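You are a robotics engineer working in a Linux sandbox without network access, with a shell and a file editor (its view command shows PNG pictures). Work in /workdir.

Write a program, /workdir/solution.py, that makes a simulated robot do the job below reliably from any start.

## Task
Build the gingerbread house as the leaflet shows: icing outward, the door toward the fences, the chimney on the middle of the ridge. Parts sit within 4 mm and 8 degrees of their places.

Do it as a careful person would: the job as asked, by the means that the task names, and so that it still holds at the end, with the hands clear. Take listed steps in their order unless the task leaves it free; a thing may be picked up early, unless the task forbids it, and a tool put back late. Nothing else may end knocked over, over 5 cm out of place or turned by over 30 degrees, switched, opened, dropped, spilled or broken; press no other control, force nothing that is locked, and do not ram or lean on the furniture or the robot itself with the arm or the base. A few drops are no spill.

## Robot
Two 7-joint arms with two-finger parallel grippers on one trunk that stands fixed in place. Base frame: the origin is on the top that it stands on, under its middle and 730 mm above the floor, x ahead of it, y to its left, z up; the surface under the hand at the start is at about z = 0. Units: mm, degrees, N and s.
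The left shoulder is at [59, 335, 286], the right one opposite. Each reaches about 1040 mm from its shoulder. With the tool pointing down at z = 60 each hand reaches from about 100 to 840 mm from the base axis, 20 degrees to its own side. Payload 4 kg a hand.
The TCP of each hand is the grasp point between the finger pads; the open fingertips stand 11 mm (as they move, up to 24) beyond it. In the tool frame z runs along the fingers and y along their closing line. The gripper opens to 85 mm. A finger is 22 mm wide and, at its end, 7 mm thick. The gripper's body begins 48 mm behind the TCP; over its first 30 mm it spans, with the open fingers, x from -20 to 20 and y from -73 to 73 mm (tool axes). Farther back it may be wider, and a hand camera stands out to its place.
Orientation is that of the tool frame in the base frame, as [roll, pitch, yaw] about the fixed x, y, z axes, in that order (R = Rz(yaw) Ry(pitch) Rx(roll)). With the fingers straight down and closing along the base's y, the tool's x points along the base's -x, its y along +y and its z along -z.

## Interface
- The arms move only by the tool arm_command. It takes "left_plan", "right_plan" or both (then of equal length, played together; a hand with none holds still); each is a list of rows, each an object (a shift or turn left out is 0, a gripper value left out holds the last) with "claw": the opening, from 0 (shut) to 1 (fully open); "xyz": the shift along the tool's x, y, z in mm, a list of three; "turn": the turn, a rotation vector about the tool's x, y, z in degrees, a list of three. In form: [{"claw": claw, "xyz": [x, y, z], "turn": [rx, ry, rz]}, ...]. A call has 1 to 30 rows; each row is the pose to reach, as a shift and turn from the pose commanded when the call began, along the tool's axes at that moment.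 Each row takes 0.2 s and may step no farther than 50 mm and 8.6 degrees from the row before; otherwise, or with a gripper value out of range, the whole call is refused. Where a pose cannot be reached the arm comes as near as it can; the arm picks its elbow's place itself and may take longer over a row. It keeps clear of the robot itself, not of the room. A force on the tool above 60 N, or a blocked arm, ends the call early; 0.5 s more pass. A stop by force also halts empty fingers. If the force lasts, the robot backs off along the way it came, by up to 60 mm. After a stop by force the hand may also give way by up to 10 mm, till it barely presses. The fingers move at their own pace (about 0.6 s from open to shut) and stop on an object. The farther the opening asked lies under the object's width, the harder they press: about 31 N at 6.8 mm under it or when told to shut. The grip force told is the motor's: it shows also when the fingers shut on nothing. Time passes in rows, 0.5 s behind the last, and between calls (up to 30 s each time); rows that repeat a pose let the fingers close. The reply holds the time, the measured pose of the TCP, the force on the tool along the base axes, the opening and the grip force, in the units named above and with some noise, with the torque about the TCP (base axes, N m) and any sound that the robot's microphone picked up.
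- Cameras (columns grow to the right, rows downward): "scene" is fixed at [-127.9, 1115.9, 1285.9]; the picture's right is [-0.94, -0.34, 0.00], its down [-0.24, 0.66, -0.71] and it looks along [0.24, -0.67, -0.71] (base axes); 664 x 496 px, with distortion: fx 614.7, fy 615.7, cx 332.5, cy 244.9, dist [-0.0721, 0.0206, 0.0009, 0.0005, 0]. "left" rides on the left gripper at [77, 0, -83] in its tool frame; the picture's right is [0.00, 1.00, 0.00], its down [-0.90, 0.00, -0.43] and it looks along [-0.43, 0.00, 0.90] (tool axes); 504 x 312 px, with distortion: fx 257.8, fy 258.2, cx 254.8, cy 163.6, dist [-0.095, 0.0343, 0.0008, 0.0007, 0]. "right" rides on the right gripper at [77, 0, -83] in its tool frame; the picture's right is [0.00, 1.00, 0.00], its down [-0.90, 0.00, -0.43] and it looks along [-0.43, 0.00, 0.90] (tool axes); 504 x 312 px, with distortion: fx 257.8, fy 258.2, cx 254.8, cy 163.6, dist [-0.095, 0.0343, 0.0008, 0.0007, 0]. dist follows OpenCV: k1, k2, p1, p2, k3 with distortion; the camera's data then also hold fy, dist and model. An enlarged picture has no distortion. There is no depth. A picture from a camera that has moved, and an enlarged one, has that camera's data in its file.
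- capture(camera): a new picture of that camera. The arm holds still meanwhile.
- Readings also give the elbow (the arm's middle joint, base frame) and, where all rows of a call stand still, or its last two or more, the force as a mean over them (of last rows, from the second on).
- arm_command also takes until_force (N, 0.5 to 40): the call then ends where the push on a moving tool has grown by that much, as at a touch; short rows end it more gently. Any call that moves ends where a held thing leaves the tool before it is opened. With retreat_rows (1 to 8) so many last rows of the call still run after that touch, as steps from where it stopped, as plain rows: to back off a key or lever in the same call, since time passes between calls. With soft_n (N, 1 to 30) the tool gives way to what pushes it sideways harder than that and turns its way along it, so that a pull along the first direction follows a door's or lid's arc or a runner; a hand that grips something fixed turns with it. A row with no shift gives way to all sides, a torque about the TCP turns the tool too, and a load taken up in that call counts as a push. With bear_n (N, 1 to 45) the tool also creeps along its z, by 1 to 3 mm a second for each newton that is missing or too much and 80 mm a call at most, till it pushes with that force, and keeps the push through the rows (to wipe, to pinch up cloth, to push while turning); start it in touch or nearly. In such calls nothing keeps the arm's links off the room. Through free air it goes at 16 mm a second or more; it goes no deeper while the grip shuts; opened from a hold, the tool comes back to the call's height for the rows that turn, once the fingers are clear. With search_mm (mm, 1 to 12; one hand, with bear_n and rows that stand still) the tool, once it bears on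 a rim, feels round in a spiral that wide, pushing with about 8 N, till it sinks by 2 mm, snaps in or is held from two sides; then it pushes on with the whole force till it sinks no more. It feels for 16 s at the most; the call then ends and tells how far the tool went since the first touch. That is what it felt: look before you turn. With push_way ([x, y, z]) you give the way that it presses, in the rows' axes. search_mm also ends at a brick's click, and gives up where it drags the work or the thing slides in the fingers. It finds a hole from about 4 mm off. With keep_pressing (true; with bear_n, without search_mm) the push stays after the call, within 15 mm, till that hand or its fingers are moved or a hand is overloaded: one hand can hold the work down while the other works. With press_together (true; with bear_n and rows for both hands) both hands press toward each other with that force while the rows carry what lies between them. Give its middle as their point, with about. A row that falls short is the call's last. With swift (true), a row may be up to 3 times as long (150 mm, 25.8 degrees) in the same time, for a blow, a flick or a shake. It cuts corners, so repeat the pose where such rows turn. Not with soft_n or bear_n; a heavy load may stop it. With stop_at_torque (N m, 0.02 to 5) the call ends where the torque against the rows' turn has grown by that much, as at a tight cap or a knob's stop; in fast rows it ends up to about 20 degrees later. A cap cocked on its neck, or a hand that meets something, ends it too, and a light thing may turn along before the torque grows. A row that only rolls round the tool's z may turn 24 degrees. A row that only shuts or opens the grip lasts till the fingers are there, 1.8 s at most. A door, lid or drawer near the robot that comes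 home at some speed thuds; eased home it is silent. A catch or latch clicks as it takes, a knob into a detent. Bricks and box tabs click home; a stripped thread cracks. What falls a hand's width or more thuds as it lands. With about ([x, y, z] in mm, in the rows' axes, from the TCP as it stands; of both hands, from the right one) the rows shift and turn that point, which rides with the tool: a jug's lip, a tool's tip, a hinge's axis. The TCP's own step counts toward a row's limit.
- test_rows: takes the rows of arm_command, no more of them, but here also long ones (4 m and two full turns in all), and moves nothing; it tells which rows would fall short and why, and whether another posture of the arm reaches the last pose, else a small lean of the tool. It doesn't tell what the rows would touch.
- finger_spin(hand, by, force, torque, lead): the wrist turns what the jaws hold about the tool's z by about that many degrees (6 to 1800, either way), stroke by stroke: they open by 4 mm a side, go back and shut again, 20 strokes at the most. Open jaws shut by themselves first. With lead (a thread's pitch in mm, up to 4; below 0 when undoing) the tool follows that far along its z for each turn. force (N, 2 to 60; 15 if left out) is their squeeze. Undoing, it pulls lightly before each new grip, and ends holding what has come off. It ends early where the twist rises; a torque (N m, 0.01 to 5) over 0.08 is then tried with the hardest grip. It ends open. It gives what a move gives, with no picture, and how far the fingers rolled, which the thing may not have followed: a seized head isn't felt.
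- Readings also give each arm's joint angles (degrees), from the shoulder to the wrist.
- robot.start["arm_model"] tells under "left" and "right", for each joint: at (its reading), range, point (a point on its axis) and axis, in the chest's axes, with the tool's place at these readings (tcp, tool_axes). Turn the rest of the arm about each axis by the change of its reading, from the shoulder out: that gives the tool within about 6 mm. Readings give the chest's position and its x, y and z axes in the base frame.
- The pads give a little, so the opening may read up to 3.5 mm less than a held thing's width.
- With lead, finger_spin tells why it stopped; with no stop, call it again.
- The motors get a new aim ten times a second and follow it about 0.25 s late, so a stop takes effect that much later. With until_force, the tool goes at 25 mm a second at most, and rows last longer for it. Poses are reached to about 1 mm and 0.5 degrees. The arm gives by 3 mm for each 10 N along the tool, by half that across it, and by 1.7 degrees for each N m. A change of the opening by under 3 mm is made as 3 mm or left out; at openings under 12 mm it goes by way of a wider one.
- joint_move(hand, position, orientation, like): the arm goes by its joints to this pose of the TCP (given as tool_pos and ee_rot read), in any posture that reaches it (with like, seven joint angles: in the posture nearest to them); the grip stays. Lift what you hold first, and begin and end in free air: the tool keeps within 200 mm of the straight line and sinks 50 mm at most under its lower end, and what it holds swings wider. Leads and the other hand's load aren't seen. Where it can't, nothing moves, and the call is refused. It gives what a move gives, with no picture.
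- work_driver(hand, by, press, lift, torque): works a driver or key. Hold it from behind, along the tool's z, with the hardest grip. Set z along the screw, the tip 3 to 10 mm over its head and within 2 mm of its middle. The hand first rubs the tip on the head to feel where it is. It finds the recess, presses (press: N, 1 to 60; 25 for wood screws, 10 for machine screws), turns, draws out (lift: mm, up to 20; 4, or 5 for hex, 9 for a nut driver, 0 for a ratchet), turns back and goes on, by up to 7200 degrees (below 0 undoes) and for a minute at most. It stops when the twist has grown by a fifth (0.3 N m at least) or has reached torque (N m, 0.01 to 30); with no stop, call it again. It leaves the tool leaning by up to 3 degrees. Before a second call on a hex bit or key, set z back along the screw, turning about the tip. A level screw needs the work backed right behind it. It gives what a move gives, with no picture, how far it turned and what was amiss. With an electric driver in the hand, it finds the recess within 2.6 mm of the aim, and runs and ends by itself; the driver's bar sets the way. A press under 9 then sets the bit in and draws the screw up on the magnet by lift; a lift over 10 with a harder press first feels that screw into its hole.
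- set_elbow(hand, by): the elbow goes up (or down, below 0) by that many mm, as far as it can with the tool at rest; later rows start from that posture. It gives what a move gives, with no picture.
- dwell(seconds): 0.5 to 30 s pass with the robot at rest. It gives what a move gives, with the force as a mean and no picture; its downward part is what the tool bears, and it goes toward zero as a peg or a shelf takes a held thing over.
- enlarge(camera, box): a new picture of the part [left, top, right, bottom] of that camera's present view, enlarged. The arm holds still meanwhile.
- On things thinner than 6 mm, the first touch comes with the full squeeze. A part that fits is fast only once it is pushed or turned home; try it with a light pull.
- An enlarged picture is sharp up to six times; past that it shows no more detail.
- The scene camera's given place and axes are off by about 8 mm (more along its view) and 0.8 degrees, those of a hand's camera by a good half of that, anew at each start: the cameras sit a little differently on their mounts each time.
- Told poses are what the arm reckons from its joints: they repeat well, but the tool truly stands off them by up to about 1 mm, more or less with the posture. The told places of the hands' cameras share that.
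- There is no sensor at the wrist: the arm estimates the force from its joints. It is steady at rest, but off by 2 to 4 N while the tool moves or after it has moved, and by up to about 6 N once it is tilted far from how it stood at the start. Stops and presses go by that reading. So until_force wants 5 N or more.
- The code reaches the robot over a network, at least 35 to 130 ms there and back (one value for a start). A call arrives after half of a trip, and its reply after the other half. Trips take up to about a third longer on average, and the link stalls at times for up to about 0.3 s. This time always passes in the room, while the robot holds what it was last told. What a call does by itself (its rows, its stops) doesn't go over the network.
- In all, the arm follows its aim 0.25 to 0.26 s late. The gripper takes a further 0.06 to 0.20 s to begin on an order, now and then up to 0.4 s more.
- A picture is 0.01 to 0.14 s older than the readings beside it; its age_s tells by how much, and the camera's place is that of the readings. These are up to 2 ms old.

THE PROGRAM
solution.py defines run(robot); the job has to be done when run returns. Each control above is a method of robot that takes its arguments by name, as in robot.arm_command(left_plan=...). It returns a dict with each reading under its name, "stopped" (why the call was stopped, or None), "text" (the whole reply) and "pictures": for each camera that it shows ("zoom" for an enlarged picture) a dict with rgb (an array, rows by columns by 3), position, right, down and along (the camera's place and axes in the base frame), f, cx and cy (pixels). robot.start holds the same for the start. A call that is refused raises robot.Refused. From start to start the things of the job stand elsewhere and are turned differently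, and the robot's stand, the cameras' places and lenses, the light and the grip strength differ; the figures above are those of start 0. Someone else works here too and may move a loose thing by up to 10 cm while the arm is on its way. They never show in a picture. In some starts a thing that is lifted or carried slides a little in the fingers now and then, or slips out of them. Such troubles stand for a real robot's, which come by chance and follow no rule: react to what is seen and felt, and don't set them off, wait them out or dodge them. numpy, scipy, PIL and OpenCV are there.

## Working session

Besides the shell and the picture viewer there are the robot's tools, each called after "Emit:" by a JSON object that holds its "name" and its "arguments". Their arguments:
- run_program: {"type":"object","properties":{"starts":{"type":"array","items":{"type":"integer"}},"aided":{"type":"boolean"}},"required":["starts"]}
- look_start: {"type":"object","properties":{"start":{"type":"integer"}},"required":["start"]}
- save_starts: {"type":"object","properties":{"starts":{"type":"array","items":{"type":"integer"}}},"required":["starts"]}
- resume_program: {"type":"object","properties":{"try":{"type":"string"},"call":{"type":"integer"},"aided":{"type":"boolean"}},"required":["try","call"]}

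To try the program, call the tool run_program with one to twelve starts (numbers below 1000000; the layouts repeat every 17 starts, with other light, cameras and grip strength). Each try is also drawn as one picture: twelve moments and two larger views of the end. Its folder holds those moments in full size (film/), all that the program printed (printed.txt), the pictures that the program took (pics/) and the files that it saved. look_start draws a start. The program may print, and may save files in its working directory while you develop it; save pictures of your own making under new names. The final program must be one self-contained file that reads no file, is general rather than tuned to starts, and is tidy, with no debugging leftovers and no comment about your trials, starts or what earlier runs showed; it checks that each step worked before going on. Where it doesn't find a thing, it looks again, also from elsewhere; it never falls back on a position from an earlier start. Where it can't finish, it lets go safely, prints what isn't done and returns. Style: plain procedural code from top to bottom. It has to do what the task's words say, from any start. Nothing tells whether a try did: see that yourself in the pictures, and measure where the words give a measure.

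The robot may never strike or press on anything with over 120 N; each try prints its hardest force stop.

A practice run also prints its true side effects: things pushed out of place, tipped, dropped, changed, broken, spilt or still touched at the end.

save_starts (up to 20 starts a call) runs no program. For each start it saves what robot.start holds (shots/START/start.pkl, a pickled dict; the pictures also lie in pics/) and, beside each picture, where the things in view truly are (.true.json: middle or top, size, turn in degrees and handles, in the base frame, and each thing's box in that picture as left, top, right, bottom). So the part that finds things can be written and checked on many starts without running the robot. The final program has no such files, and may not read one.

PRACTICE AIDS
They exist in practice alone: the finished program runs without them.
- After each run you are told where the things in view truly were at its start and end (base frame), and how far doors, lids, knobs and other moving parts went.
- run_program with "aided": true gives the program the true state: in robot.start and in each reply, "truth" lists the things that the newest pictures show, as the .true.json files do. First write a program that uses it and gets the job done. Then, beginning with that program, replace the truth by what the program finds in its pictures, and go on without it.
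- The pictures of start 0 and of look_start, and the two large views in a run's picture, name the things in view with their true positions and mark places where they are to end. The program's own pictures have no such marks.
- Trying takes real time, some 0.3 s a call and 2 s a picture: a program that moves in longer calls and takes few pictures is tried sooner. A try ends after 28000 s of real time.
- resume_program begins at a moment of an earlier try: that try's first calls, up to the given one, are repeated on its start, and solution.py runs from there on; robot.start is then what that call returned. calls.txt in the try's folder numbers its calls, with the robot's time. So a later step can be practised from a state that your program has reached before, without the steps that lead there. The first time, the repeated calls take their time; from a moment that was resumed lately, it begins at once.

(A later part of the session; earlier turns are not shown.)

```bash
cd /workdir && cat dev/f_find.py
```

```text
# ---------------------------------------------------------------- looking

def robot_balls():
    return np.vstack([STAND, *map(arm_balls, SIDE)])


def view_of(hand, picture):
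    """A view from a hand's camera, whose told places lie steadily beside those that follow from the tool's."""
    S['strays'][hand].append(picture['position'] - put(tool(hand), CAMERA))
    return make_view({**picture, 'position': picture['position'] - np.mean(S['strays'][hand], 0)}, hand, robot_balls())


def eye_of(hand, T):
    return T @ S['eye'][hand] @ step_of(S['mount'][hand])


def snap(hand, point=None, radius=0.):
    """A view from a hand's camera: the whole picture, or what lies within radius of a point, enlarged."""
    if point is not None:
        lens, p = S['robot'].start['pictures'][hand], put(inv(eye_of(hand, tool(hand))), point)
        slant, size = p[:2] / max(p[2], 20), np.array(lens['rgb'].shape[1::-1])
        bend = np.polyval([lens['dist'][1], lens['dist'][0], 1], min(slant @ slant, 1.5))
        half = np.minimum(max(radius * lens['f'] / max(p[2], 20), 42), size / 2)
        mid = np.clip(slant * bend * lens['f'] + [lens['cx'], lens['cy']], half, size - half)
        if half[0] < size[0] * .4:
            box = np.r_[mid - half, mid + half].round().astype(int).tolist()
            return view_of(hand, S['robot'].enlarge(camera=hand, box=box)['pictures']['zoom'])
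    return view_of(hand, S['robot'].capture(camera=hand)['pictures'][hand])


def go_look(hand, point, merit, reaches=(260, 330), rolls=range(0, 360, 45)):
    """Takes a hand's camera to the free place around a point that has the most merit for the least travel."""
    now, mount, options = np.array(S['reading'][hand + '_joint angles']), turn(x=-12) @ inv(S['eye'][hand]), []
    for reach, rise, around in product(reaches, (25, 40, 55, 70, 84), range(0, 360, 20)):
        sight = shift(*point) @ turn(z=around) @ turn(y=90 + rise) @ shift(z=-reach)
        poses = [sight @ turn(z=roll) @ mount for roll in rolls]
        poses = [(T, q) for T in poses for q in [forward(hand, T)] if q is not None]
        if poses:
            worth = merit(sight[:3, 3])
            options += [(np.abs(q - now).max() / 250 - worth, T, q) for T, q in poses]
    scene = riding_on(hand), standing(), rest_of_robot(hand)
    free = (T for _, T, q in sorted(options, key=lambda o: o[0]) if gaps(hand, [q], *scene)[0] > 30)
    for i, T in enumerate(islice(free, 16)):
        stops = route(hand, T, 300 if i % 4 == 3 else 40)
        if stops:
            return follow(hand, stops)
    raise Hitch('no free place to look from')


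def look_along(hand, point, around, rise, reach, rolls=range(0, 360, 45)):
    """Looks at a point as nearly as can be in the given direction."""
    way = (turn(z=around) @ turn(y=90 + rise))[:3, 2]
    go_look(hand, point, lambda eye: -angle(point - eye, way) / 10, [reach], rolls)


def insight(kind, T, eye, solids, balls):
    """How much a view from eye would tell about each of a piece's shifts and turns."""
    m = MODELS[kind]
    E, local, across = (a[::2] for a in facing_edges(kind, put(inv(T), eye)))
    lifted = local + np.where(E[:, 12:13] == OUTLINE, across * .8, E[:, 6:9] * .5)
    seen = ~hidden(put(T, lifted), {'camera': shift(*eye), 'balls': balls}, solids_of(kind, T) + solids)
    J = np.c_[across, np.cross(local - m['mid'], across) / m['radius']][seen]
    return J.T @ J * min(1, 250 / np.linalg.norm(eye - T[:3, 3]))


def look_at(hand, kind, T, solids, eyes=(), balls=None):
    """Goes where a piece shows best, given the places that it is already seen from."""
    balls = np.vstack([STAND, arm_balls(OTHER[hand])]) if balls is None else balls
    solids = [(s, at) for s, at in solids if np.linalg.norm(at[:3, 3] - T[:3, 3]) < 260]
    known = np.eye(6) + sum(insight(kind, T, eye, solids, balls) for eye in eyes)
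    go_look(hand, middle(kind, T), lambda eye: np.linalg.slogdet(known + insight(kind, T, eye, solids, balls))[1] / 4)


def middle(kind, T):
    return put(T, MODELS[kind]['mid'])


def close_up(hand, kind, T):
    return snap(hand, middle(kind, T), MODELS[kind]['radius'] + 30)


def anchored(view, solids):
    """Corrects a view's camera so that the base shows just where it is taken to be."""
    seen = fit('base', S['bases'][view['hand']], [view], solids[1:], (1.2, 1.2, 1.2, .2, .2, .2), (4, 2.5, 1.5), view['camera'])[0]
    view['camera'] = S['base'] @ inv(seen) @ view['camera']
    return view


def agreement(kind, T, views, solids, share):
    """How sure a fit is, from 0 to 1. Colours change with the light, so they count less where the edges fit well."""
    return share * max(soft(looks_right(kind, T, views, solids), 0, .5), soft(share, .7, 1))


def sunk(kind, T):
    """How far a pose would take a piece into the table or under the floor of the base's slots."""
    skin = moved_balls(T, MODELS[kind]['skin'])
    over_base = (np.abs(put(inv(S['base']), skin[:, :3])[:, :2]) < [100, 122]).all(1)
    return (over_base * (BOARD + 8) + skin[:, 3] - skin[:, 2]).max()


def best_fit(piece, starts, views, slack, about=None):
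    """Fits a piece from one start after another until a fit is good. Gives the best pose and how sure it is."""
    kind, solids, best = piece['kind'], standing(piece), (None, -1.)
    for T in starts:
        T, share, count = fit(kind, T @ piece['dent'], views, solids, slack, about=about)
        sure = agreement(kind, T, views, solids, share) * soft(count, 5, 25) * soft(sunk(kind, T), 6, 2.5)
        if sure > best[1] + .1:
            best = T @ inv(piece['dent']), sure
        if best[1] > .65:
            break
    return best


# ---------------------------------------------------------------- finding

def find_base():
    """Finds the base in the first pictures, or else from higher up and farther out."""
    views = [view_of(hand, S['robot'].start['pictures'][hand]) for hand in SIDE]
    for move in (shift(-90, 0, 80), shift(-50, 0, 80), shift(x=180), None):
        for _, T in sweep('base', resting('base', np.eye(4), BOARD, range(0, 360, 4)), views, [], (150, 600, -225, 225), 4):
            fits = [fit('base', T, [v], [], (15, 15, 10, 1, 1, 5), (14, 8, 5, 3, 2, 1.5)) for v in views]
            T, share, count = max(fits, key=lambda f: f[1] * min(f[2], 200))
            if share > .8 and count > 100:
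                return shift(*T[:2, 3], BOARD + 22) @ turn(z=np.degrees(np.arctan2(T[1, 0], T[0, 0])))
        if move is not None:
            for hand in SIDE:
                glide(hand, move @ S['aim'][hand], 30)
            views = [snap(hand) for hand in SIDE]
    raise Hitch('the base is nowhere to be seen')


def calibrate_camera(hand):
    """Looks at the base from several sides. Gives the base as this hand sees it."""
    views = []
    for sides in (((0, 55), (60, 84), (100, 55), (180, 70), (260, 70)), ((220, 55), (140, 70), (40, 55))):
        for around, rise in sides:
            look_along(hand, S['base'][:3, 3], around * SIDE[hand], rise, 300, [90])
            views.append(snap(hand))
        white_balance(hand, views, S['base'])
        base, share = calibrate(hand, views, S['base'])
        if share > .6:
            return base
    raise Hitch('the %s camera does not show the base well enough' % hand)


def survey(hand, turned=0):
    """Views of a hand's half of the work space."""
    side, views = SIDE[hand], []
    for x, y, around, rise in ((-100, 180, 180, 84), (-110, 370, 180, 84), (75, 265, 15, 55)):
        point = put(S['base'], [x, y * side, -10])
        look_along(hand, point, (around + turned) * side, rise, 340)
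        views += [snap(hand), snap(hand, point, 130)]
    return views


def upright(kind, T):
    """Whether a piece stands in a rack or a slot."""
    return kind in FOOT and T[2, 2] > .98


def rack_under(kind, T):
    s = block(oblong(-10, 10, -FOOT[kind] - 7, FOOT[kind] + 7), 0, 14, WHITE, 0)
    return [(s, T @ s['at'])]


def laid_out(kind):
    """The poses in which a piece may be waiting."""
    if kind == 'roof':
        return resting(kind, np.eye(4), BOARD - 4, range(0, 180, 5))
    if kind == 'chimney':
        return resting(kind, np.eye(4), BOARD, range(0, 180, 15)) + resting(kind, turn(x=90), 2, range(0, 360, 10))
    return resting(kind, np.eye(4), BOARD, [apart(np.eye(4), S['base'])[5]])


def anyhow(kind, floors=(BOARD - 2,)):
    """The poses in which a piece may be found after it has fallen or been moved."""
    tips = TIPS.get(kind, [turn(y=90), turn(y=-90)])
    return laid_out(kind) + [T for tip, floor in product(tips, floors) for T in resting(kind, tip, floor, range(0, 360, 8))]


def likely(kind, rests, views, region):
    """The likeliest poses of a piece in some views, one to a place, each with a rating, the best first."""
    solids, found, kept = standing(), [], []
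    for score, T in sweep(kind, rests, views, solids, region, 18):
        racked = upright(kind, T)
        near = solids + (rack_under(kind, T) if racked else [])
        T, share, _ = fit(kind, T, views, near, (8, 8, .5, .5, .5, 3) if racked else (8, 8, 6, 8, 8, 8))
        found.append((10 * score * share * looks_right(kind, T, views, near), T))
    for rating, T in sorted(found, key=lambda f: -f[0]):
        if all(np.linalg.norm(middle(kind, T) - middle(kind, K)) > 32 for _, K in kept):
            kept.append((rating, T))
    return kept


def work_space():
    x, y = S['base'][:2, 3]
    return x - 250, x + 175, y - 450, y + 450


def found_at(piece, T):
    """Notes a piece's pose, and the rack that it stands in."""
    piece['T'] = T
    if upright(piece['kind'], T) and T[2, 3] < BOARD + 4:
        piece['rack'] = rack_under(piece['kind'], T)


def nearer_hand(point):
    return 'left' if point[1] > 0 else 'right'


def square_at(kind, T, reach):
    x, y, _ = middle(kind, T)
    return x - reach, x + reach, y - reach, y + reach


def guesses(kind, T, views, solids):
    """Poses to start a fit from: the given one, those beside it, and what a search around it turns up."""
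    for d in ((0, 0, 0), (6, 0, 0), (-6, 0, 0), (0, 6, 0), (0, -6, 0)):
        yield shift(*d) @ T
    for _, found in sweep(kind, anyhow(kind, FLOORS), views, solids, square_at(kind, T, 74), 3):
        yield found


def confirm(piece, T):
    """Looks closely whether a piece is at or near a pose. If so, sets its pose and gives the views."""
    kind, solids, views = piece['kind'], standing(piece), []
    hand = nearer_hand(middle(kind, T))
    park(OTHER[hand])
    jaws(hand, 85)
    for enough in (.3, .4):
        look_at(hand, kind, T, solids, [v['camera'][:3, 3] for v in views])
        views.append(close_up(hand, kind, T))
        T, sure = best_fit(piece, guesses(kind, T, views, solids), views, (6, 6, 6, 8, 8, 8))
        if sure < enough:
            return None
    found_at(piece, T)
    return views


def look_around(hand, point):
    """Views of what lies around a point on the board."""
    views = []
    for way, rise in ((180, 84), (60 * SIDE[hand], 55)):
        look_along(hand, point, way, rise, 340)
        views += [snap(hand), snap(hand, point, 130)]
    return views


def search(piece):
    """Searches for a piece, first around where it was last seen. Gives close views of it, or None."""
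    kind, last, found = piece['kind'], piece['last seen'], []
    first = nearer_hand(middle(kind, last))
    for hand, turned, enough in ((first, None, 1), (first, 0, 1), (OTHER[first], 0, .5), (first, 70, .5), (OTHER[first], 70, .15)):
        park(OTHER[hand])
        jaws(hand, 85)
        if turned is None:
            views = look_around(hand, middle(kind, last) * [1, 1, 0] + BOARD * UP)
            found += likely(kind, anyhow(kind, FLOORS), views, square_at(kind, last, 149))
        else:
            found += likely(kind, anyhow(kind), survey(hand, turned), work_space())
        found.sort(key=lambda f: -f[0])
        for _ in range(3):
            views = found and found[0][0] > enough and confirm(piece, found.pop(0)[1])
            if views:
                return views


def locate(piece):
    """Makes sure where a piece is; while that is unknown, the arms keep high. Gives close views of it."""
    views = piece['T'] is not None and confirm(piece, piece['T'])
    if not views:
        if piece['T'] is not None:
            piece['last seen'], piece['T'] = piece['T'], None
        unseen, S['unseen'] = S['unseen'], True
        try:
            views = search(piece)
        finally:
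            S['unseen'] = unseen
    if not views:
        raise Hitch('it is nowhere to be seen')
    return views


def take_stock(views):
    """Gives each piece the pose that the views suggest, of two alike the one on its own side, and checks those in doubt."""
    for kind in ('roof', 'wall', 'door gable', 'window gable', 'fir', 'lamp', 'fence', 'chimney'):
        pieces, found = [p for p in S['pieces'] if p['kind'] == kind], likely(kind, laid_out(kind), views, work_space())
        rival = max([.3] + [rating for rating, _ in found[len(pieces):]])
        chosen = sorted(found[:len(pieces)], key=lambda f: -f[1][1, 3])
        for piece, (_, T) in zip(pieces, chosen):
            found_at(piece, T)
        for piece, (rating, _) in zip(pieces, chosen + [(0, None)] * 2):
            try:
                if rating < 2 * rival:
                    locate(piece)
            except Hitch as hitch:
                print('%s: %s' % (piece['name'], hitch))
```

```bash
cd /workdir && cat dev/g_build.py
```

```text
# ---------------------------------------------------------------- grips and ways

def grips(point, yaws, leans, depth, width, cost=0., top=np.eye(4)):
    """Grips from a piece's top whose fingertips end `depth` beyond a point; at yaw 0 they close along its y."""
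    return [dict(pose=shift(*point) @ top @ turn(z=yaw) @ turn(y=180 + lean) @ shift(z=depth - fingertip(width)),
                 width=width, cost=cost + abs(lean) / 20) for yaw in yaws for lean in leans]


def face_grips(z, depth, asides=(0,)):
    """Grips on the faces of a standing plate, so far to the side of its middle."""
    return [g for y in asides for g in grips((0, y, z), FACES, (*SLIGHT, 8, -8), depth, 7, abs(y) / 8)]


def edge_grips(y, z, yaw, width):
    """Grips on the edges of a plate that lies on either face."""
    return [g for side, mirror, lean, short in product((1, -1), (1, -1) if y else [1], (0, 15, -15), (0, 1.5))
            for g in grips((-2 * side, y * mirror, z), (yaw * mirror * side, yaw * mirror * side + 180), [lean],
                           -abs(lean) / 7 - short, width, 3 + 3.5 * short, turn(y=90 * side))]


def chimney_grips(z, leans, depth, cost):
    """Grips on either pair of the chimney's sides; from above they meet its cap, which is wider."""
    cap = 2.5 * (z > 20)
    return grips((0, 0, z), FACES, leans, depth, 26 + cap, cost) + grips((0, 0, z), ENDS, leans, depth, 32 + cap, cost + .5)


FACES, ENDS, ROUND = (90, 270), (0, 180), range(0, 360, 30)
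SLIGHT, ABOVE, ASIDE = (0, 15, -15, 30, -30), (0, 20, -20, 45, -45), (60, -60, 75, -75, 90, -90)
BELOW = (*range(90, 160, 10), 180, *range(-150, -80, 10))
GABLE = face_grips(103, 19)
GRIPS = {
    'door gable': GABLE,
    'window gable': GABLE,
    'wall': face_grips(52, 19, (0, 14, -14)) + edge_grips(25, 36.5, 90, 73),
    'roof': grips((0, 0, 16), ROUND, [0], 6.5, 21) + grips((0, 0, 17), ROUND, [20, -20], 3.5, 21, 4),
    'chimney': (chimney_grips(31, ABOVE, 10, 0) + chimney_grips(39, ABOVE, 6, 2) + chimney_grips(31, ASIDE, 4, 0)
                + chimney_grips(31, ASIDE, -3, 2) + chimney_grips(14, BELOW, 3, 0) + chimney_grips(14, BELOW, -5, 2)
                + [g for x, (depth, cost) in product((90, -90), ((-2, 2), (-5, 4)))
                   for g in grips((0, 0, 23.5), ENDS, np.arange(-45, 46, 7.5), depth, 47, cost, turn(x=x))]),
    'fir': face_grips(60, 19) + edge_grips(0, 4, 0, 18),
    'lamp': grips((0, 0, 67.3), ROUND, (0, -20, -45), 12, 17) + grips((0, 0, 30), ROUND, (90, -90), 3.5, 9.5),
    'fence': face_grips(32, 11, (0, 7, -7, 12, -12, 20, -20)) + edge_grips(22, 20, 90, 40) + edge_grips(0, 14, 0, 70),
}

# The last poses on the way into place, as shifts and turns from it. A wall goes down between the gables at a slant.
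SLOT = [(0, 0, 18, 0, 0, 0), (0, 0, 0, 0, 0, 0)]
WAYS = {'wall': [(0, 0, 20, 0, 0, 25), *SLOT], 'roof': [(-2.5, 0, 4, 0, 0, 0), (-.5, 0, .4, 0, 0, 0)],
        'chimney': [(0, 0, 7, 0, 0, 0), (0, 0, .5, 0, 0, 0)]}
# For plates, candy and blocks: the width up to which a row holds, the force that is enough, and the mm to try.
SQUEEZES = [(10, 2, (.8, 1, 1, 1.2, 1.4, 1.7, 2.2, 3)), (22, 5, (3, 3.5, 4, 5, 6)), (85, 3, (2.3, 2.9, 3.5, 4.2, 5, 6))]
ATTEMPTS = 8
NUDGES = [(0, 0), (1, 0), (-1, 0), (0, 1.1), (0, -1.1), (1.8, .8), (-1.8, -.8)]


def goal_of(piece):
    return S['base'] @ piece['goal']


def way_in(piece):
    return [goal_of(piece) @ step_of(d) for d in WAYS.get(piece['kind'], SLOT)]


def taking(hand, piece, grip):
    """The room for taking a piece with a grip, and the tool's poses before, at and after that."""
    at, solids, wide = piece['T'] @ grip['pose'], standing(piece), hand_balls(min(grip['width'] + 16, 85))
    before = stand_off(hand, at, -at[:3, 2], wide, standing()) if room_along(hand, [at], wide, solids) > 0 else None
    if before is None:
        return -99., None
    ways = [piece['T'][:3, 2]] if upright(piece['kind'], piece['T']) else [UP] + [-at[:3, 2]] * (at[2, 2] < -.7).item()
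    room, best = room_along(hand, [before, at], wide, solids), (-99., None)
    for way in ways:
        after = stand_off(hand, at, way, loaded(grip['width'], piece['kind'], inv(grip['pose'])), solids)
        lifting = -99. if after is None else min(room, room_along(hand, [at, after], hand_balls(grip['width']), solids))
        if lifting > best[0] + 1:
            best = lifting, [before, at, after]
    return best


def setting(hand, piece, way, in_hand, width):
    """The room for setting a held piece down along a way, and the tool's poses over it, on it and after it."""
    kind, solids, wide = piece['kind'], standing(piece), hand_balls(min(width + 12, 85))
    poses = [T @ inv(in_hand) for T in way]
    hover = stand_off(hand, poses[0], UP, loaded(width, kind, in_hand), solids)
    away = stand_off(hand, poses[-1], -poses[-1][:3, 2], wide, solids + solids_of(kind, way[-1]))
    if hover is None or away is None:
        return -99., None
    room = min(room_along(hand, [hover, *poses], hand_balls(width), solids), room_along(hand, [poses[-1], away], wide, solids))
    return room, [hover, *poses, away]


def roomiest(options, room_of):
    """Of options that begin with a cost, the one whose room is worth most (8 mm are enough) less its cost."""
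    best, score = None, -np.inf
    for option in sorted(options, key=lambda o: o[0]):
        if 8 - option[0] <= score:
            break
        room = room_of(*option[1:])
        worth = np.interp(room, [.5, 4, 8], [-8, 4, 8]) - option[0]
        if room > .5 and worth > score:
            best, score = option[1:], worth
    return best


def best_way_round(hand, piece, way, in_hand, width):
    """Of the like ways round in which a held piece may be set down, the best as a pose in the hand; or None."""
    now, options = np.array(S['reading'][hand + '_joint angles']), []
    for same in MODELS[piece['kind']]['same']:
        q = joints_for(hand, way[-1] @ inv(in_hand @ same))
        options += [(np.abs(q - now).max() / 150, in_hand @ same)] if q is not None else []
    best = roomiest(options, lambda held: setting(hand, piece, way, held, width)[0])
    return best and best[0]


def swept(T, opening, back):
    return np.vstack([moved_balls(T @ shift(z=-d), hand_balls(min(opening, 85))) for d in np.arange(0, back + 1, 6)])


def offers(hand, kind, giving, taking_over):
    """Poses of a piece, the low ones first, in which two grips on it lean down alike, each from its own side."""
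    a, b = giving[:3, 2], taking_over[:3, 2]
    level = Rotation.align_vectors([-UP, [0, -SIDE[hand], 0]], unit(np.array([a + b - .05 * giving[:3, 0], a - b])))[0]
    level = turn(*level.as_rotvec(degrees=True)) @ shift(*-MODELS[kind]['mid'])
    for height in np.linspace(40, 260, 1500):
        spot = put(S['base'], [*S['dice'].uniform([-90, -240], [60, 240]), height])
        yield shift(*spot) @ turn(*S['dice'].normal(0, [15, 25, 30])) @ level


def meeting(hand, piece, in_hand, width):
    """A grip with which the other hand can take a held piece over and set it down, and where that can be; or None."""
    other, kind, solids, options = OTHER[hand], piece['kind'], standing(piece), []
    holding, leaving = swept(inv(in_hand), width, 0), swept(inv(in_hand), width + 12, 48)
    for grip in GRIPS[kind]:
        gap = min(ball_gap(holding, swept(grip['pose'], grip['width'] + 12, 48)).min(),
                  ball_gap(leaving, swept(grip['pose'], grip['width'], 0)).min())
        options += [(grip['cost'] - min(gap, 12) / 2, grip)] if gap > 3 else []
    load, bare = loaded(width, kind, in_hand), hand_balls(85)
    for _, grip in sorted(options, key=lambda o: o[0]):
        if best_way_round(other, piece, way_in(piece), inv(grip['pose']), grip['width']) is None:
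            continue
        for T in offers(hand, kind, inv(in_hand), grip['pose']):
            giver, taker = T @ inv(in_hand), T @ grip['pose']
            q, r = forward(hand, giver), forward(other, taker)
            if (q is not None and r is not None and gaps(hand, [q], load, solids)[0] > 25
                    and ball_gap(arm_at(hand, q, bare[-8:]), arm_at(other, r, bare[-8:])).min() > 25
                    and room_along(other, [taker, taker @ shift(z=-60)], bare, solids) > 25
                    and room_along(hand, [giver, giver @ shift(z=-60)], load, solids) > 25):
                return grip, T
    return None


def choose_grip(piece):
    """The hand and grip that take a piece to its place, or else to where the other hand can take it over; or None."""
    firsts, options = [], []
    for hand, grip in product(SIDE, GRIPS[piece['kind']]):
        q = joints_for(hand, piece['T'] @ grip['pose'])
        if q is None:
            continue
        cost = grip['cost'] + (hand != nearer_hand(piece['T'][:3, 3]))
        firsts.append((cost + max(q[1], 30) / 20 + abs(q[6]) / 150, hand, grip))
        for same in MODELS[piece['kind']]['same']:
            r = joints_for(hand, goal_of(piece) @ same @ grip['pose'])
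            if r is not None:
                options.append((cost + np.abs(q - r).max() / 150 + max(q[1], r[1], 30) / 20, hand, grip, inv(same @ grip['pose'])))

    def direct(hand, grip, in_hand):
        room = taking(hand, piece, grip)[0]
        return room if room < .5 else min(room, setting(hand, piece, way_in(piece), in_hand, grip['width'])[0])

    def handed_over(hand, grip):
        room = taking(hand, piece, grip)[0]
        return room if room > .5 and meeting(hand, piece, inv(grip['pose']), grip['width']) else -99.

    best = roomiest(options, direct) or roomiest(firsts, handed_over)
    return best and best[:2]


# ---------------------------------------------------------------- handling

def squeeze(hand, piece, grip):
    """Grips a piece evenly and just hard enough to carry it, since gingerbread dents. Tells whether the fingers met it."""
    width = grip['width']
    enough, unders = next(row[1:] for row in SQUEEZES if width < row[0])
    for _ in range(3):
        aside = apart(tool(hand), piece['T'] @ grip['pose'])[1]
        if abs(aside) > .4:
            glide(hand, S['aim'][hand] @ shift(y=aside))
    for under in unders:
        jaws(hand, width - under)
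        if enough < S['reading'][hand + '_grasp_force'] < 15:
            return S['reading'][hand + '_opening'] < width + 3
        jaws(hand, width + 8)
    return False


def hold(hand, piece, width):
    """Notes how a piece sits in the fingers, and whether their opening shows that it has been pressed thinner."""
    in_hand, opening = inv(tool(hand)) @ piece['T'], S['reading'][hand + '_opening']
    piece.update({'in hand': in_hand, 'width': width, 'opening': opening})
    thickness = (opening + .3) / width + .02
    if .6 < thickness < .96 and piece['kind'] != 'lamp':
        piece['dent'] = inv(in_hand) @ np.diag([1, thickness, 1, 1]) @ in_hand
    S['held'][hand] = piece


def holder():
    return next(iter(S['held']), None)


def let_go(hand, width):
    S['held'].pop(hand, None)
    jaws(hand, width + 4)
    jaws(hand, width + 12)


def still_there(hand, piece, views):
    """Sees from where the hand is that a loose piece has not been moved, and refines its pose."""
    kind, T, solids = piece['kind'], piece['T'] @ piece['dent'], standing(piece)
    view = close_up(hand, kind, T)
    seen, share, count = fit(kind, T, [view], solids, (2, 2, 2, 2, 2, 2), (4, 2.5, 1.5))
    gone = agreement(kind, T, [view], solids, share) < .25 or np.linalg.norm(middle(kind, seen) - middle(kind, T)) > 5
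    if gone and count > 15 and not upright(kind, T):
        return False
    views.append(view)
    piece['T'] = fit(kind, T, views, solids, (3, 3, 3, 3, 3, 3), (2.5, 1.5, 1.5))[0] @ inv(piece['dent'])
    return True


def close_in(hand, at):
    """Moves the open fingers onto the line of a grip and then along it. Tells whether they got there."""
    glide(hand, at @ shift(z=apart(at, S['aim'][hand])[2]))
    return glide(hand, at, 4, True) or np.linalg.norm(apart(at, tool(hand))[:3]) < 2.5


def pick(piece, views):
    """Takes a piece that some views show and lifts it clear."""
    choice = choose_grip(piece)
    if not choice:
        raise Hitch('there is no room to take it')
    hand, grip = choice
    before, at, after = taking(hand, piece, grip)[1]
    jaws(hand, grip['width'] + 16)
    claim(hand, [before, at, after], riding_on(hand))
    travel(hand, before)
    if not still_there(hand, piece, views):
        raise Hitch('it has been moved')
    if not (close_in(hand, piece['T'] @ grip['pose']) and still_there(hand, piece, views) and squeeze(hand, piece, grip)):
        jaws(hand, grip['width'] + 16)
        glide(hand, before)
        raise Hitch('the fingers missed it')
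    hold(hand, piece, grip['width'])
    piece['taken from'] = piece['T']
    glide(hand, shift(*after[:3, 3] - at[:3, 3]) @ S['aim'][hand], 6)


def watch(piece):
    """Views of a piece from both hands, tied to the base."""
    return [anchored(close_up(hand, piece['kind'], piece['T']), standing()) for hand in SIDE]


def measure_held(hand, piece):
    """Measures how a piece sits in the fingers; it may have slid or swung in them, and it is squashed a little."""
    T, squash = tool(hand), np.diag([1, 1 - .005 * S['reading'][hand + '_grasp_force'], 1, 1])
    pads, roll = T @ shift(z=12), 6 if piece['kind'] == 'lamp' else 1.5
    slips = [(slide, swing) for swing in (0, 9, -9, 20, -20, 35, -35) for slide in (0, 8, 16)]
    starts = [shift(z=-slide) @ pads @ turn(y=swing) @ shift(z=-12) @ squash @ piece['in hand'] for slide, swing in slips]
    seen, sure = best_fit(piece, starts, watch(piece), (4, 1, 5, roll, 8, roll), pads)
    if sure < .35:
        raise Hitch('it cannot be made out in the fingers')
    piece['in hand'] = step_of(apart(T @ squash, seen))
    piece['T'] = T @ piece['in hand']


def present(hand, piece, poses, watched):
    """Carries a piece to the first of some poses of the tool, brings the other camera up, and measures the piece."""
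    claim(hand, poses, riding_on(hand))
    travel(hand, poses[0])
    jaws(OTHER[hand], 85)
    hiding = np.vstack([STAND, arm_at(hand, joints_for(hand, watched), hand_balls(piece['width']))])
    look_at(OTHER[hand], piece['kind'], watched @ piece['in hand'], standing(piece), [eye_of(hand, watched)[:3, 3]], hiding)
    measure_held(hand, piece)


def hand_over(hand, piece):
    """Passes a piece to the other hand, which can set it down."""
    other, found = OTHER[hand], meeting(hand, piece, piece['in hand'], piece['width'])
    if not found:
        raise Hitch('there is no way to set it down')
    grip, offered = found[0], found[1] @ inv(piece['in hand'])
    present(hand, piece, [offered], offered)
    S['claimed'][hand] = []
    before = piece['T'] @ grip['pose'] @ shift(z=-60)
    jaws(other, grip['width'] + 12)
    travel(other, before)
    measure_held(hand, piece)
    if not (close_in(other, piece['T'] @ grip['pose']) and squeeze(other, piece, grip)):
        jaws(other, grip['width'] + 12)
        glide(other, before)
        raise Hitch('the other hand missed it')
    width = piece['width']
    hold(other, piece, grip['width'])
    try:
        let_go(hand, width)
    finally:
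        jaws(hand, width + 12)
        glide(hand, S['aim'][hand] @ shift(z=-60), 6)
    measure_held(other, piece)


def line_up(hand, piece, target, slack):
    """Brings a held piece to a pose by sight, if it can to within slack (mm across, mm along, degrees)."""
    for _ in range(3):
        T = target @ inv(piece['in hand'])
        if np.linalg.norm(apart(target, piece['T'])[3:]) < .5:
            T = shift(*tool(hand)[:3, 3] - S['aim'][hand][:3, 3] + target[:3, 3] - piece['T'][:3, 3]) @ S['aim'][hand]
        free = glide(hand, T, 4, True)
        measure_held(hand, piece)
        d = apart(target, piece['T'])
        misses = np.array([np.linalg.norm(d[:2]), abs(d[2]), np.linalg.norm(d[3:])]) - slack
        if misses.max() < 0 or not free:
            break
    return misses.max() < 1.5


def sink(hand, piece, above, goal):
    """Lowers a piece that is lined up above its goal, into a slot in two goes. Tells whether it got down."""
    out = unit(above[:3, 3] - goal[:3, 3])

    def height():
        return (piece['T'][:3, 3] - goal[:3, 3]) @ out

    for level in (9.5, 0) if height() > 14 else [0]:
        glide(hand, along_way(S['aim'][hand], out, level - height()), 2, True)
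        measure_held(hand, piece)
        if height() > level + 2:
            return False
    return True


def place(hand, piece, way):
    """Carries a piece over the start of a way and sets it down along that, while the other hand's camera watches."""
    in_hand = best_way_round(hand, piece, way, piece['in hand'], piece['width'])
    if in_hand is None:
        raise Hitch('there is no room to set it down')
    piece['in hand'], piece['T'] = in_hand, tool(hand) @ in_hand
    poses = setting(hand, piece, way, in_hand, piece['width'])[1]
    present(hand, piece, poses, poses[-3])
    room, poses = setting(hand, piece, way, piece['in hand'], piece['width'])
    if room < -1:
        raise Hitch('it has turned too far in the fingers')
    way_back = [poses[0]]
    glide(hand, poses[0])
    for T in way[:-2]:
        if not line_up(hand, piece, T, (1.5, 3, 2)):
            break
        way_back.append(S['aim'][hand])
    else:
        for nudge in NUDGES:
            if not line_up(hand, piece, way[-2] @ shift(*nudge), (.7, 1.2, .9)):
                break
            above = S['aim'][hand]
            if sink(hand, piece, *way[-2:]):
                let_go(hand, piece['width'])
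                glide(hand, S['aim'][hand] @ shift(z=apart(*poses[-2:])[2]), 6)
                return
            glide(hand, above, 4)
            measure_held(hand, piece)
    for T in way_back[::-1]:
        glide(hand, T, 4)
    raise Hitch('it does not go in')


def put_back(hand, piece):
    place(hand, piece, [shift(z=height) @ piece['taken from'] for height in (18, .5)])


def lay_down(hand, piece):
    """Lets go of a piece where it was taken from, or else on what lies under it."""
    try:
        put_back(hand, piece)
    except Hitch:
        start, drop = S['aim'][hand], 0
        while room_along(hand, [shift(z=-drop - 2) @ start], riding_on(hand), standing(piece)) > 0:
            drop += 2
        glide(hand, shift(z=-drop) @ start, 6, True)
        let_go(hand, piece['width'])
        glide(hand, S['aim'][hand] @ shift(z=-50), 6)


def off_place(piece):
    """How far a piece is from its place, in mm and degrees."""
    kind, goal = piece['kind'], goal_of(piece)
    turned = min(np.linalg.norm(apart(goal @ same, piece['T'])[3:]) for same in MODELS[kind]['same'])
    return (np.linalg.norm(middle(kind, goal) - middle(kind, piece['T'])),
            angle(goal[:3, 2], piece['T'][:3, 2]) if kind == 'lamp' else turned)


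def sits_right(piece, views, spare):
    """Measures a piece that has been set down, which may have tipped since, and judges it with mm to spare."""
    starts = [piece['T'] @ turn(x, y) for x, y in ((0, 0), (0, 10), (0, -10), (10, 0), (-10, 0))]
    piece['T'], sure = best_fit(piece, starts, views, (3, 3, 3, 8, 8, 4))
    distance, turned = off_place(piece)
    return sure > .35 and distance < 4 - spare and turned < 8 - 2 * spare


# ---------------------------------------------------------------- the job

def make_pieces():
    """The pieces in the leaflet's order, with their places on the base."""
    sides = (('left', 1), ('right', -1))
    rows = [('door gable', 'door gable', shift(-15.1, 0, -14)),
            ('window gable', 'window gable', shift(85, 0, -14) @ turn(z=180))]
    rows += [(name + ' wall', 'wall', shift(35, 56.5 * s, -14) @ turn(z=-90 * s)) for name, s in sides]
    rows += [(name + ' roof', 'roof', shift(35, 35.6 * s, 84) @ turn(x=-40 * s) @ turn(z=90 * s)) for name, s in sides]
    rows += [('chimney', 'chimney', shift(35, 0, 112.5))]
    rows += [(name + ' fir', 'fir', shift(-50, 98 * s, -14)) for name, s in sides]
    rows += [('lamp', 'lamp', shift(-53, 40, -14))]
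    rows += [(name + ' fence', 'fence', shift(-87, 55 * s, -14)) for name, s in sides]
    return [{'name': name, 'kind': kind, 'goal': goal, 'T': None, 'last seen': goal, 'rack': [], 'dent': np.eye(4),
             'done': False} for name, kind, goal in rows]


def begin(robot):
    S.clear()
    S.update(robot=robot, reading=robot.start, pieces=make_pieces(), held={}, dice=np.random.default_rng(1))
    S['aim'] = {hand: tool(hand) for hand in SIDE}
    S['jaws'] = {hand: 85 for hand in SIDE}
    S['claimed'] = {hand: [] for hand in SIDE}
    S['mount'] = {hand: np.zeros(6) for hand in SIDE}
    S['balance'] = {hand: np.ones(3, np.float32) for hand in SIDE}
    S['strays'] = {hand: [] for hand in SIDE}
    S['eye'] = {hand: inv(tool(hand)) @ view_of(hand, robot.start['pictures'][hand])['told'] for hand in SIDE}


def get_bearings():
    S['base'] = find_base()
    S['unseen'] = True
    S['bases'], views = {}, []
    for hand in ('right', 'left'):
        park(OTHER[hand])
        S['bases'][hand] = calibrate_camera(hand)
        views += survey(hand)
    S['base'] = between(*S['bases'].values(), .5)
    take_stock(views)
    S['unseen'] = False


def near_place(piece):
    return piece['T'] is not None and not holder() and off_place(piece)[0] < 10


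def try_piece(piece, spare):
    """Brings a piece to its place from wherever it is, unless a closer look shows it there. Tells whether it sits right."""
    if not holder():
        views = locate(piece)
        if near_place(piece) and sits_right(piece, [anchored(view, standing()) for view in views], spare):
            return True
        pick(piece, views)
    if best_way_round(holder(), piece, way_in(piece), piece['in hand'], piece['width']) is None:
        hand_over(holder(), piece)
    place(holder(), piece, way_in(piece))
    return sits_right(piece, watch(piece), spare)


def fit_in(piece):
    """Tries a piece until it sits right, every other time with a fresh grip."""
    for attempt in range(ATTEMPTS):
        try:
            if holder() and attempt % 2 == 0:
                put_back(holder(), piece)
            piece['done'] = try_piece(piece, 1.7 if attempt < 2 else 1)
        except Hitch as hitch:
            print('%s: %s' % (piece['name'], hitch))
        S['claimed'] = {hand: [] for hand in SIDE}
        if piece['done']:
            return
    if not near_place(piece):
        raise Hitch('giving up at the ' + piece['name'])


def inspect():
    """Looks at the house from all round; pieces that no longer sit right count as not done."""
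    views, centre = [], put(S['base'], [0, 0, 50])
    for hand in SIDE:
        park(OTHER[hand])
        jaws(hand, 85)
        for around, rise in ((-35, 45), (-115, 35)):
            look_along(hand, centre, around * SIDE[hand], rise, 340)
            views.append(anchored(snap(hand, centre, 125), standing()))
    for piece in S['pieces']:
        piece['done'] = piece['done'] and sits_right(piece, views, .7)


def run(robot):
    begin(robot)
    try:
        get_bearings()
        for stage in (S['pieces'][:4], S['pieces']):
            for _ in range(3):
                for piece in stage:
                    if not piece['done']:
                        fit_in(piece)
                inspect()
                if all(piece['done'] for piece in stage):
                    break
    except Hitch as hitch:
        print(hitch)
    try:
        for hand, piece in list(S['held'].items()):
            lay_down(hand, piece)
        for hand in SIDE if 'base' in S else []:
            park(hand)
    except Hitch as hitch:
        print(hitch)
    undone = [p['name'] for p in S['pieces'] if not p['done']]
    print('Not done: ' + ', '.join(undone) if undone else 'The house is built.')
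```

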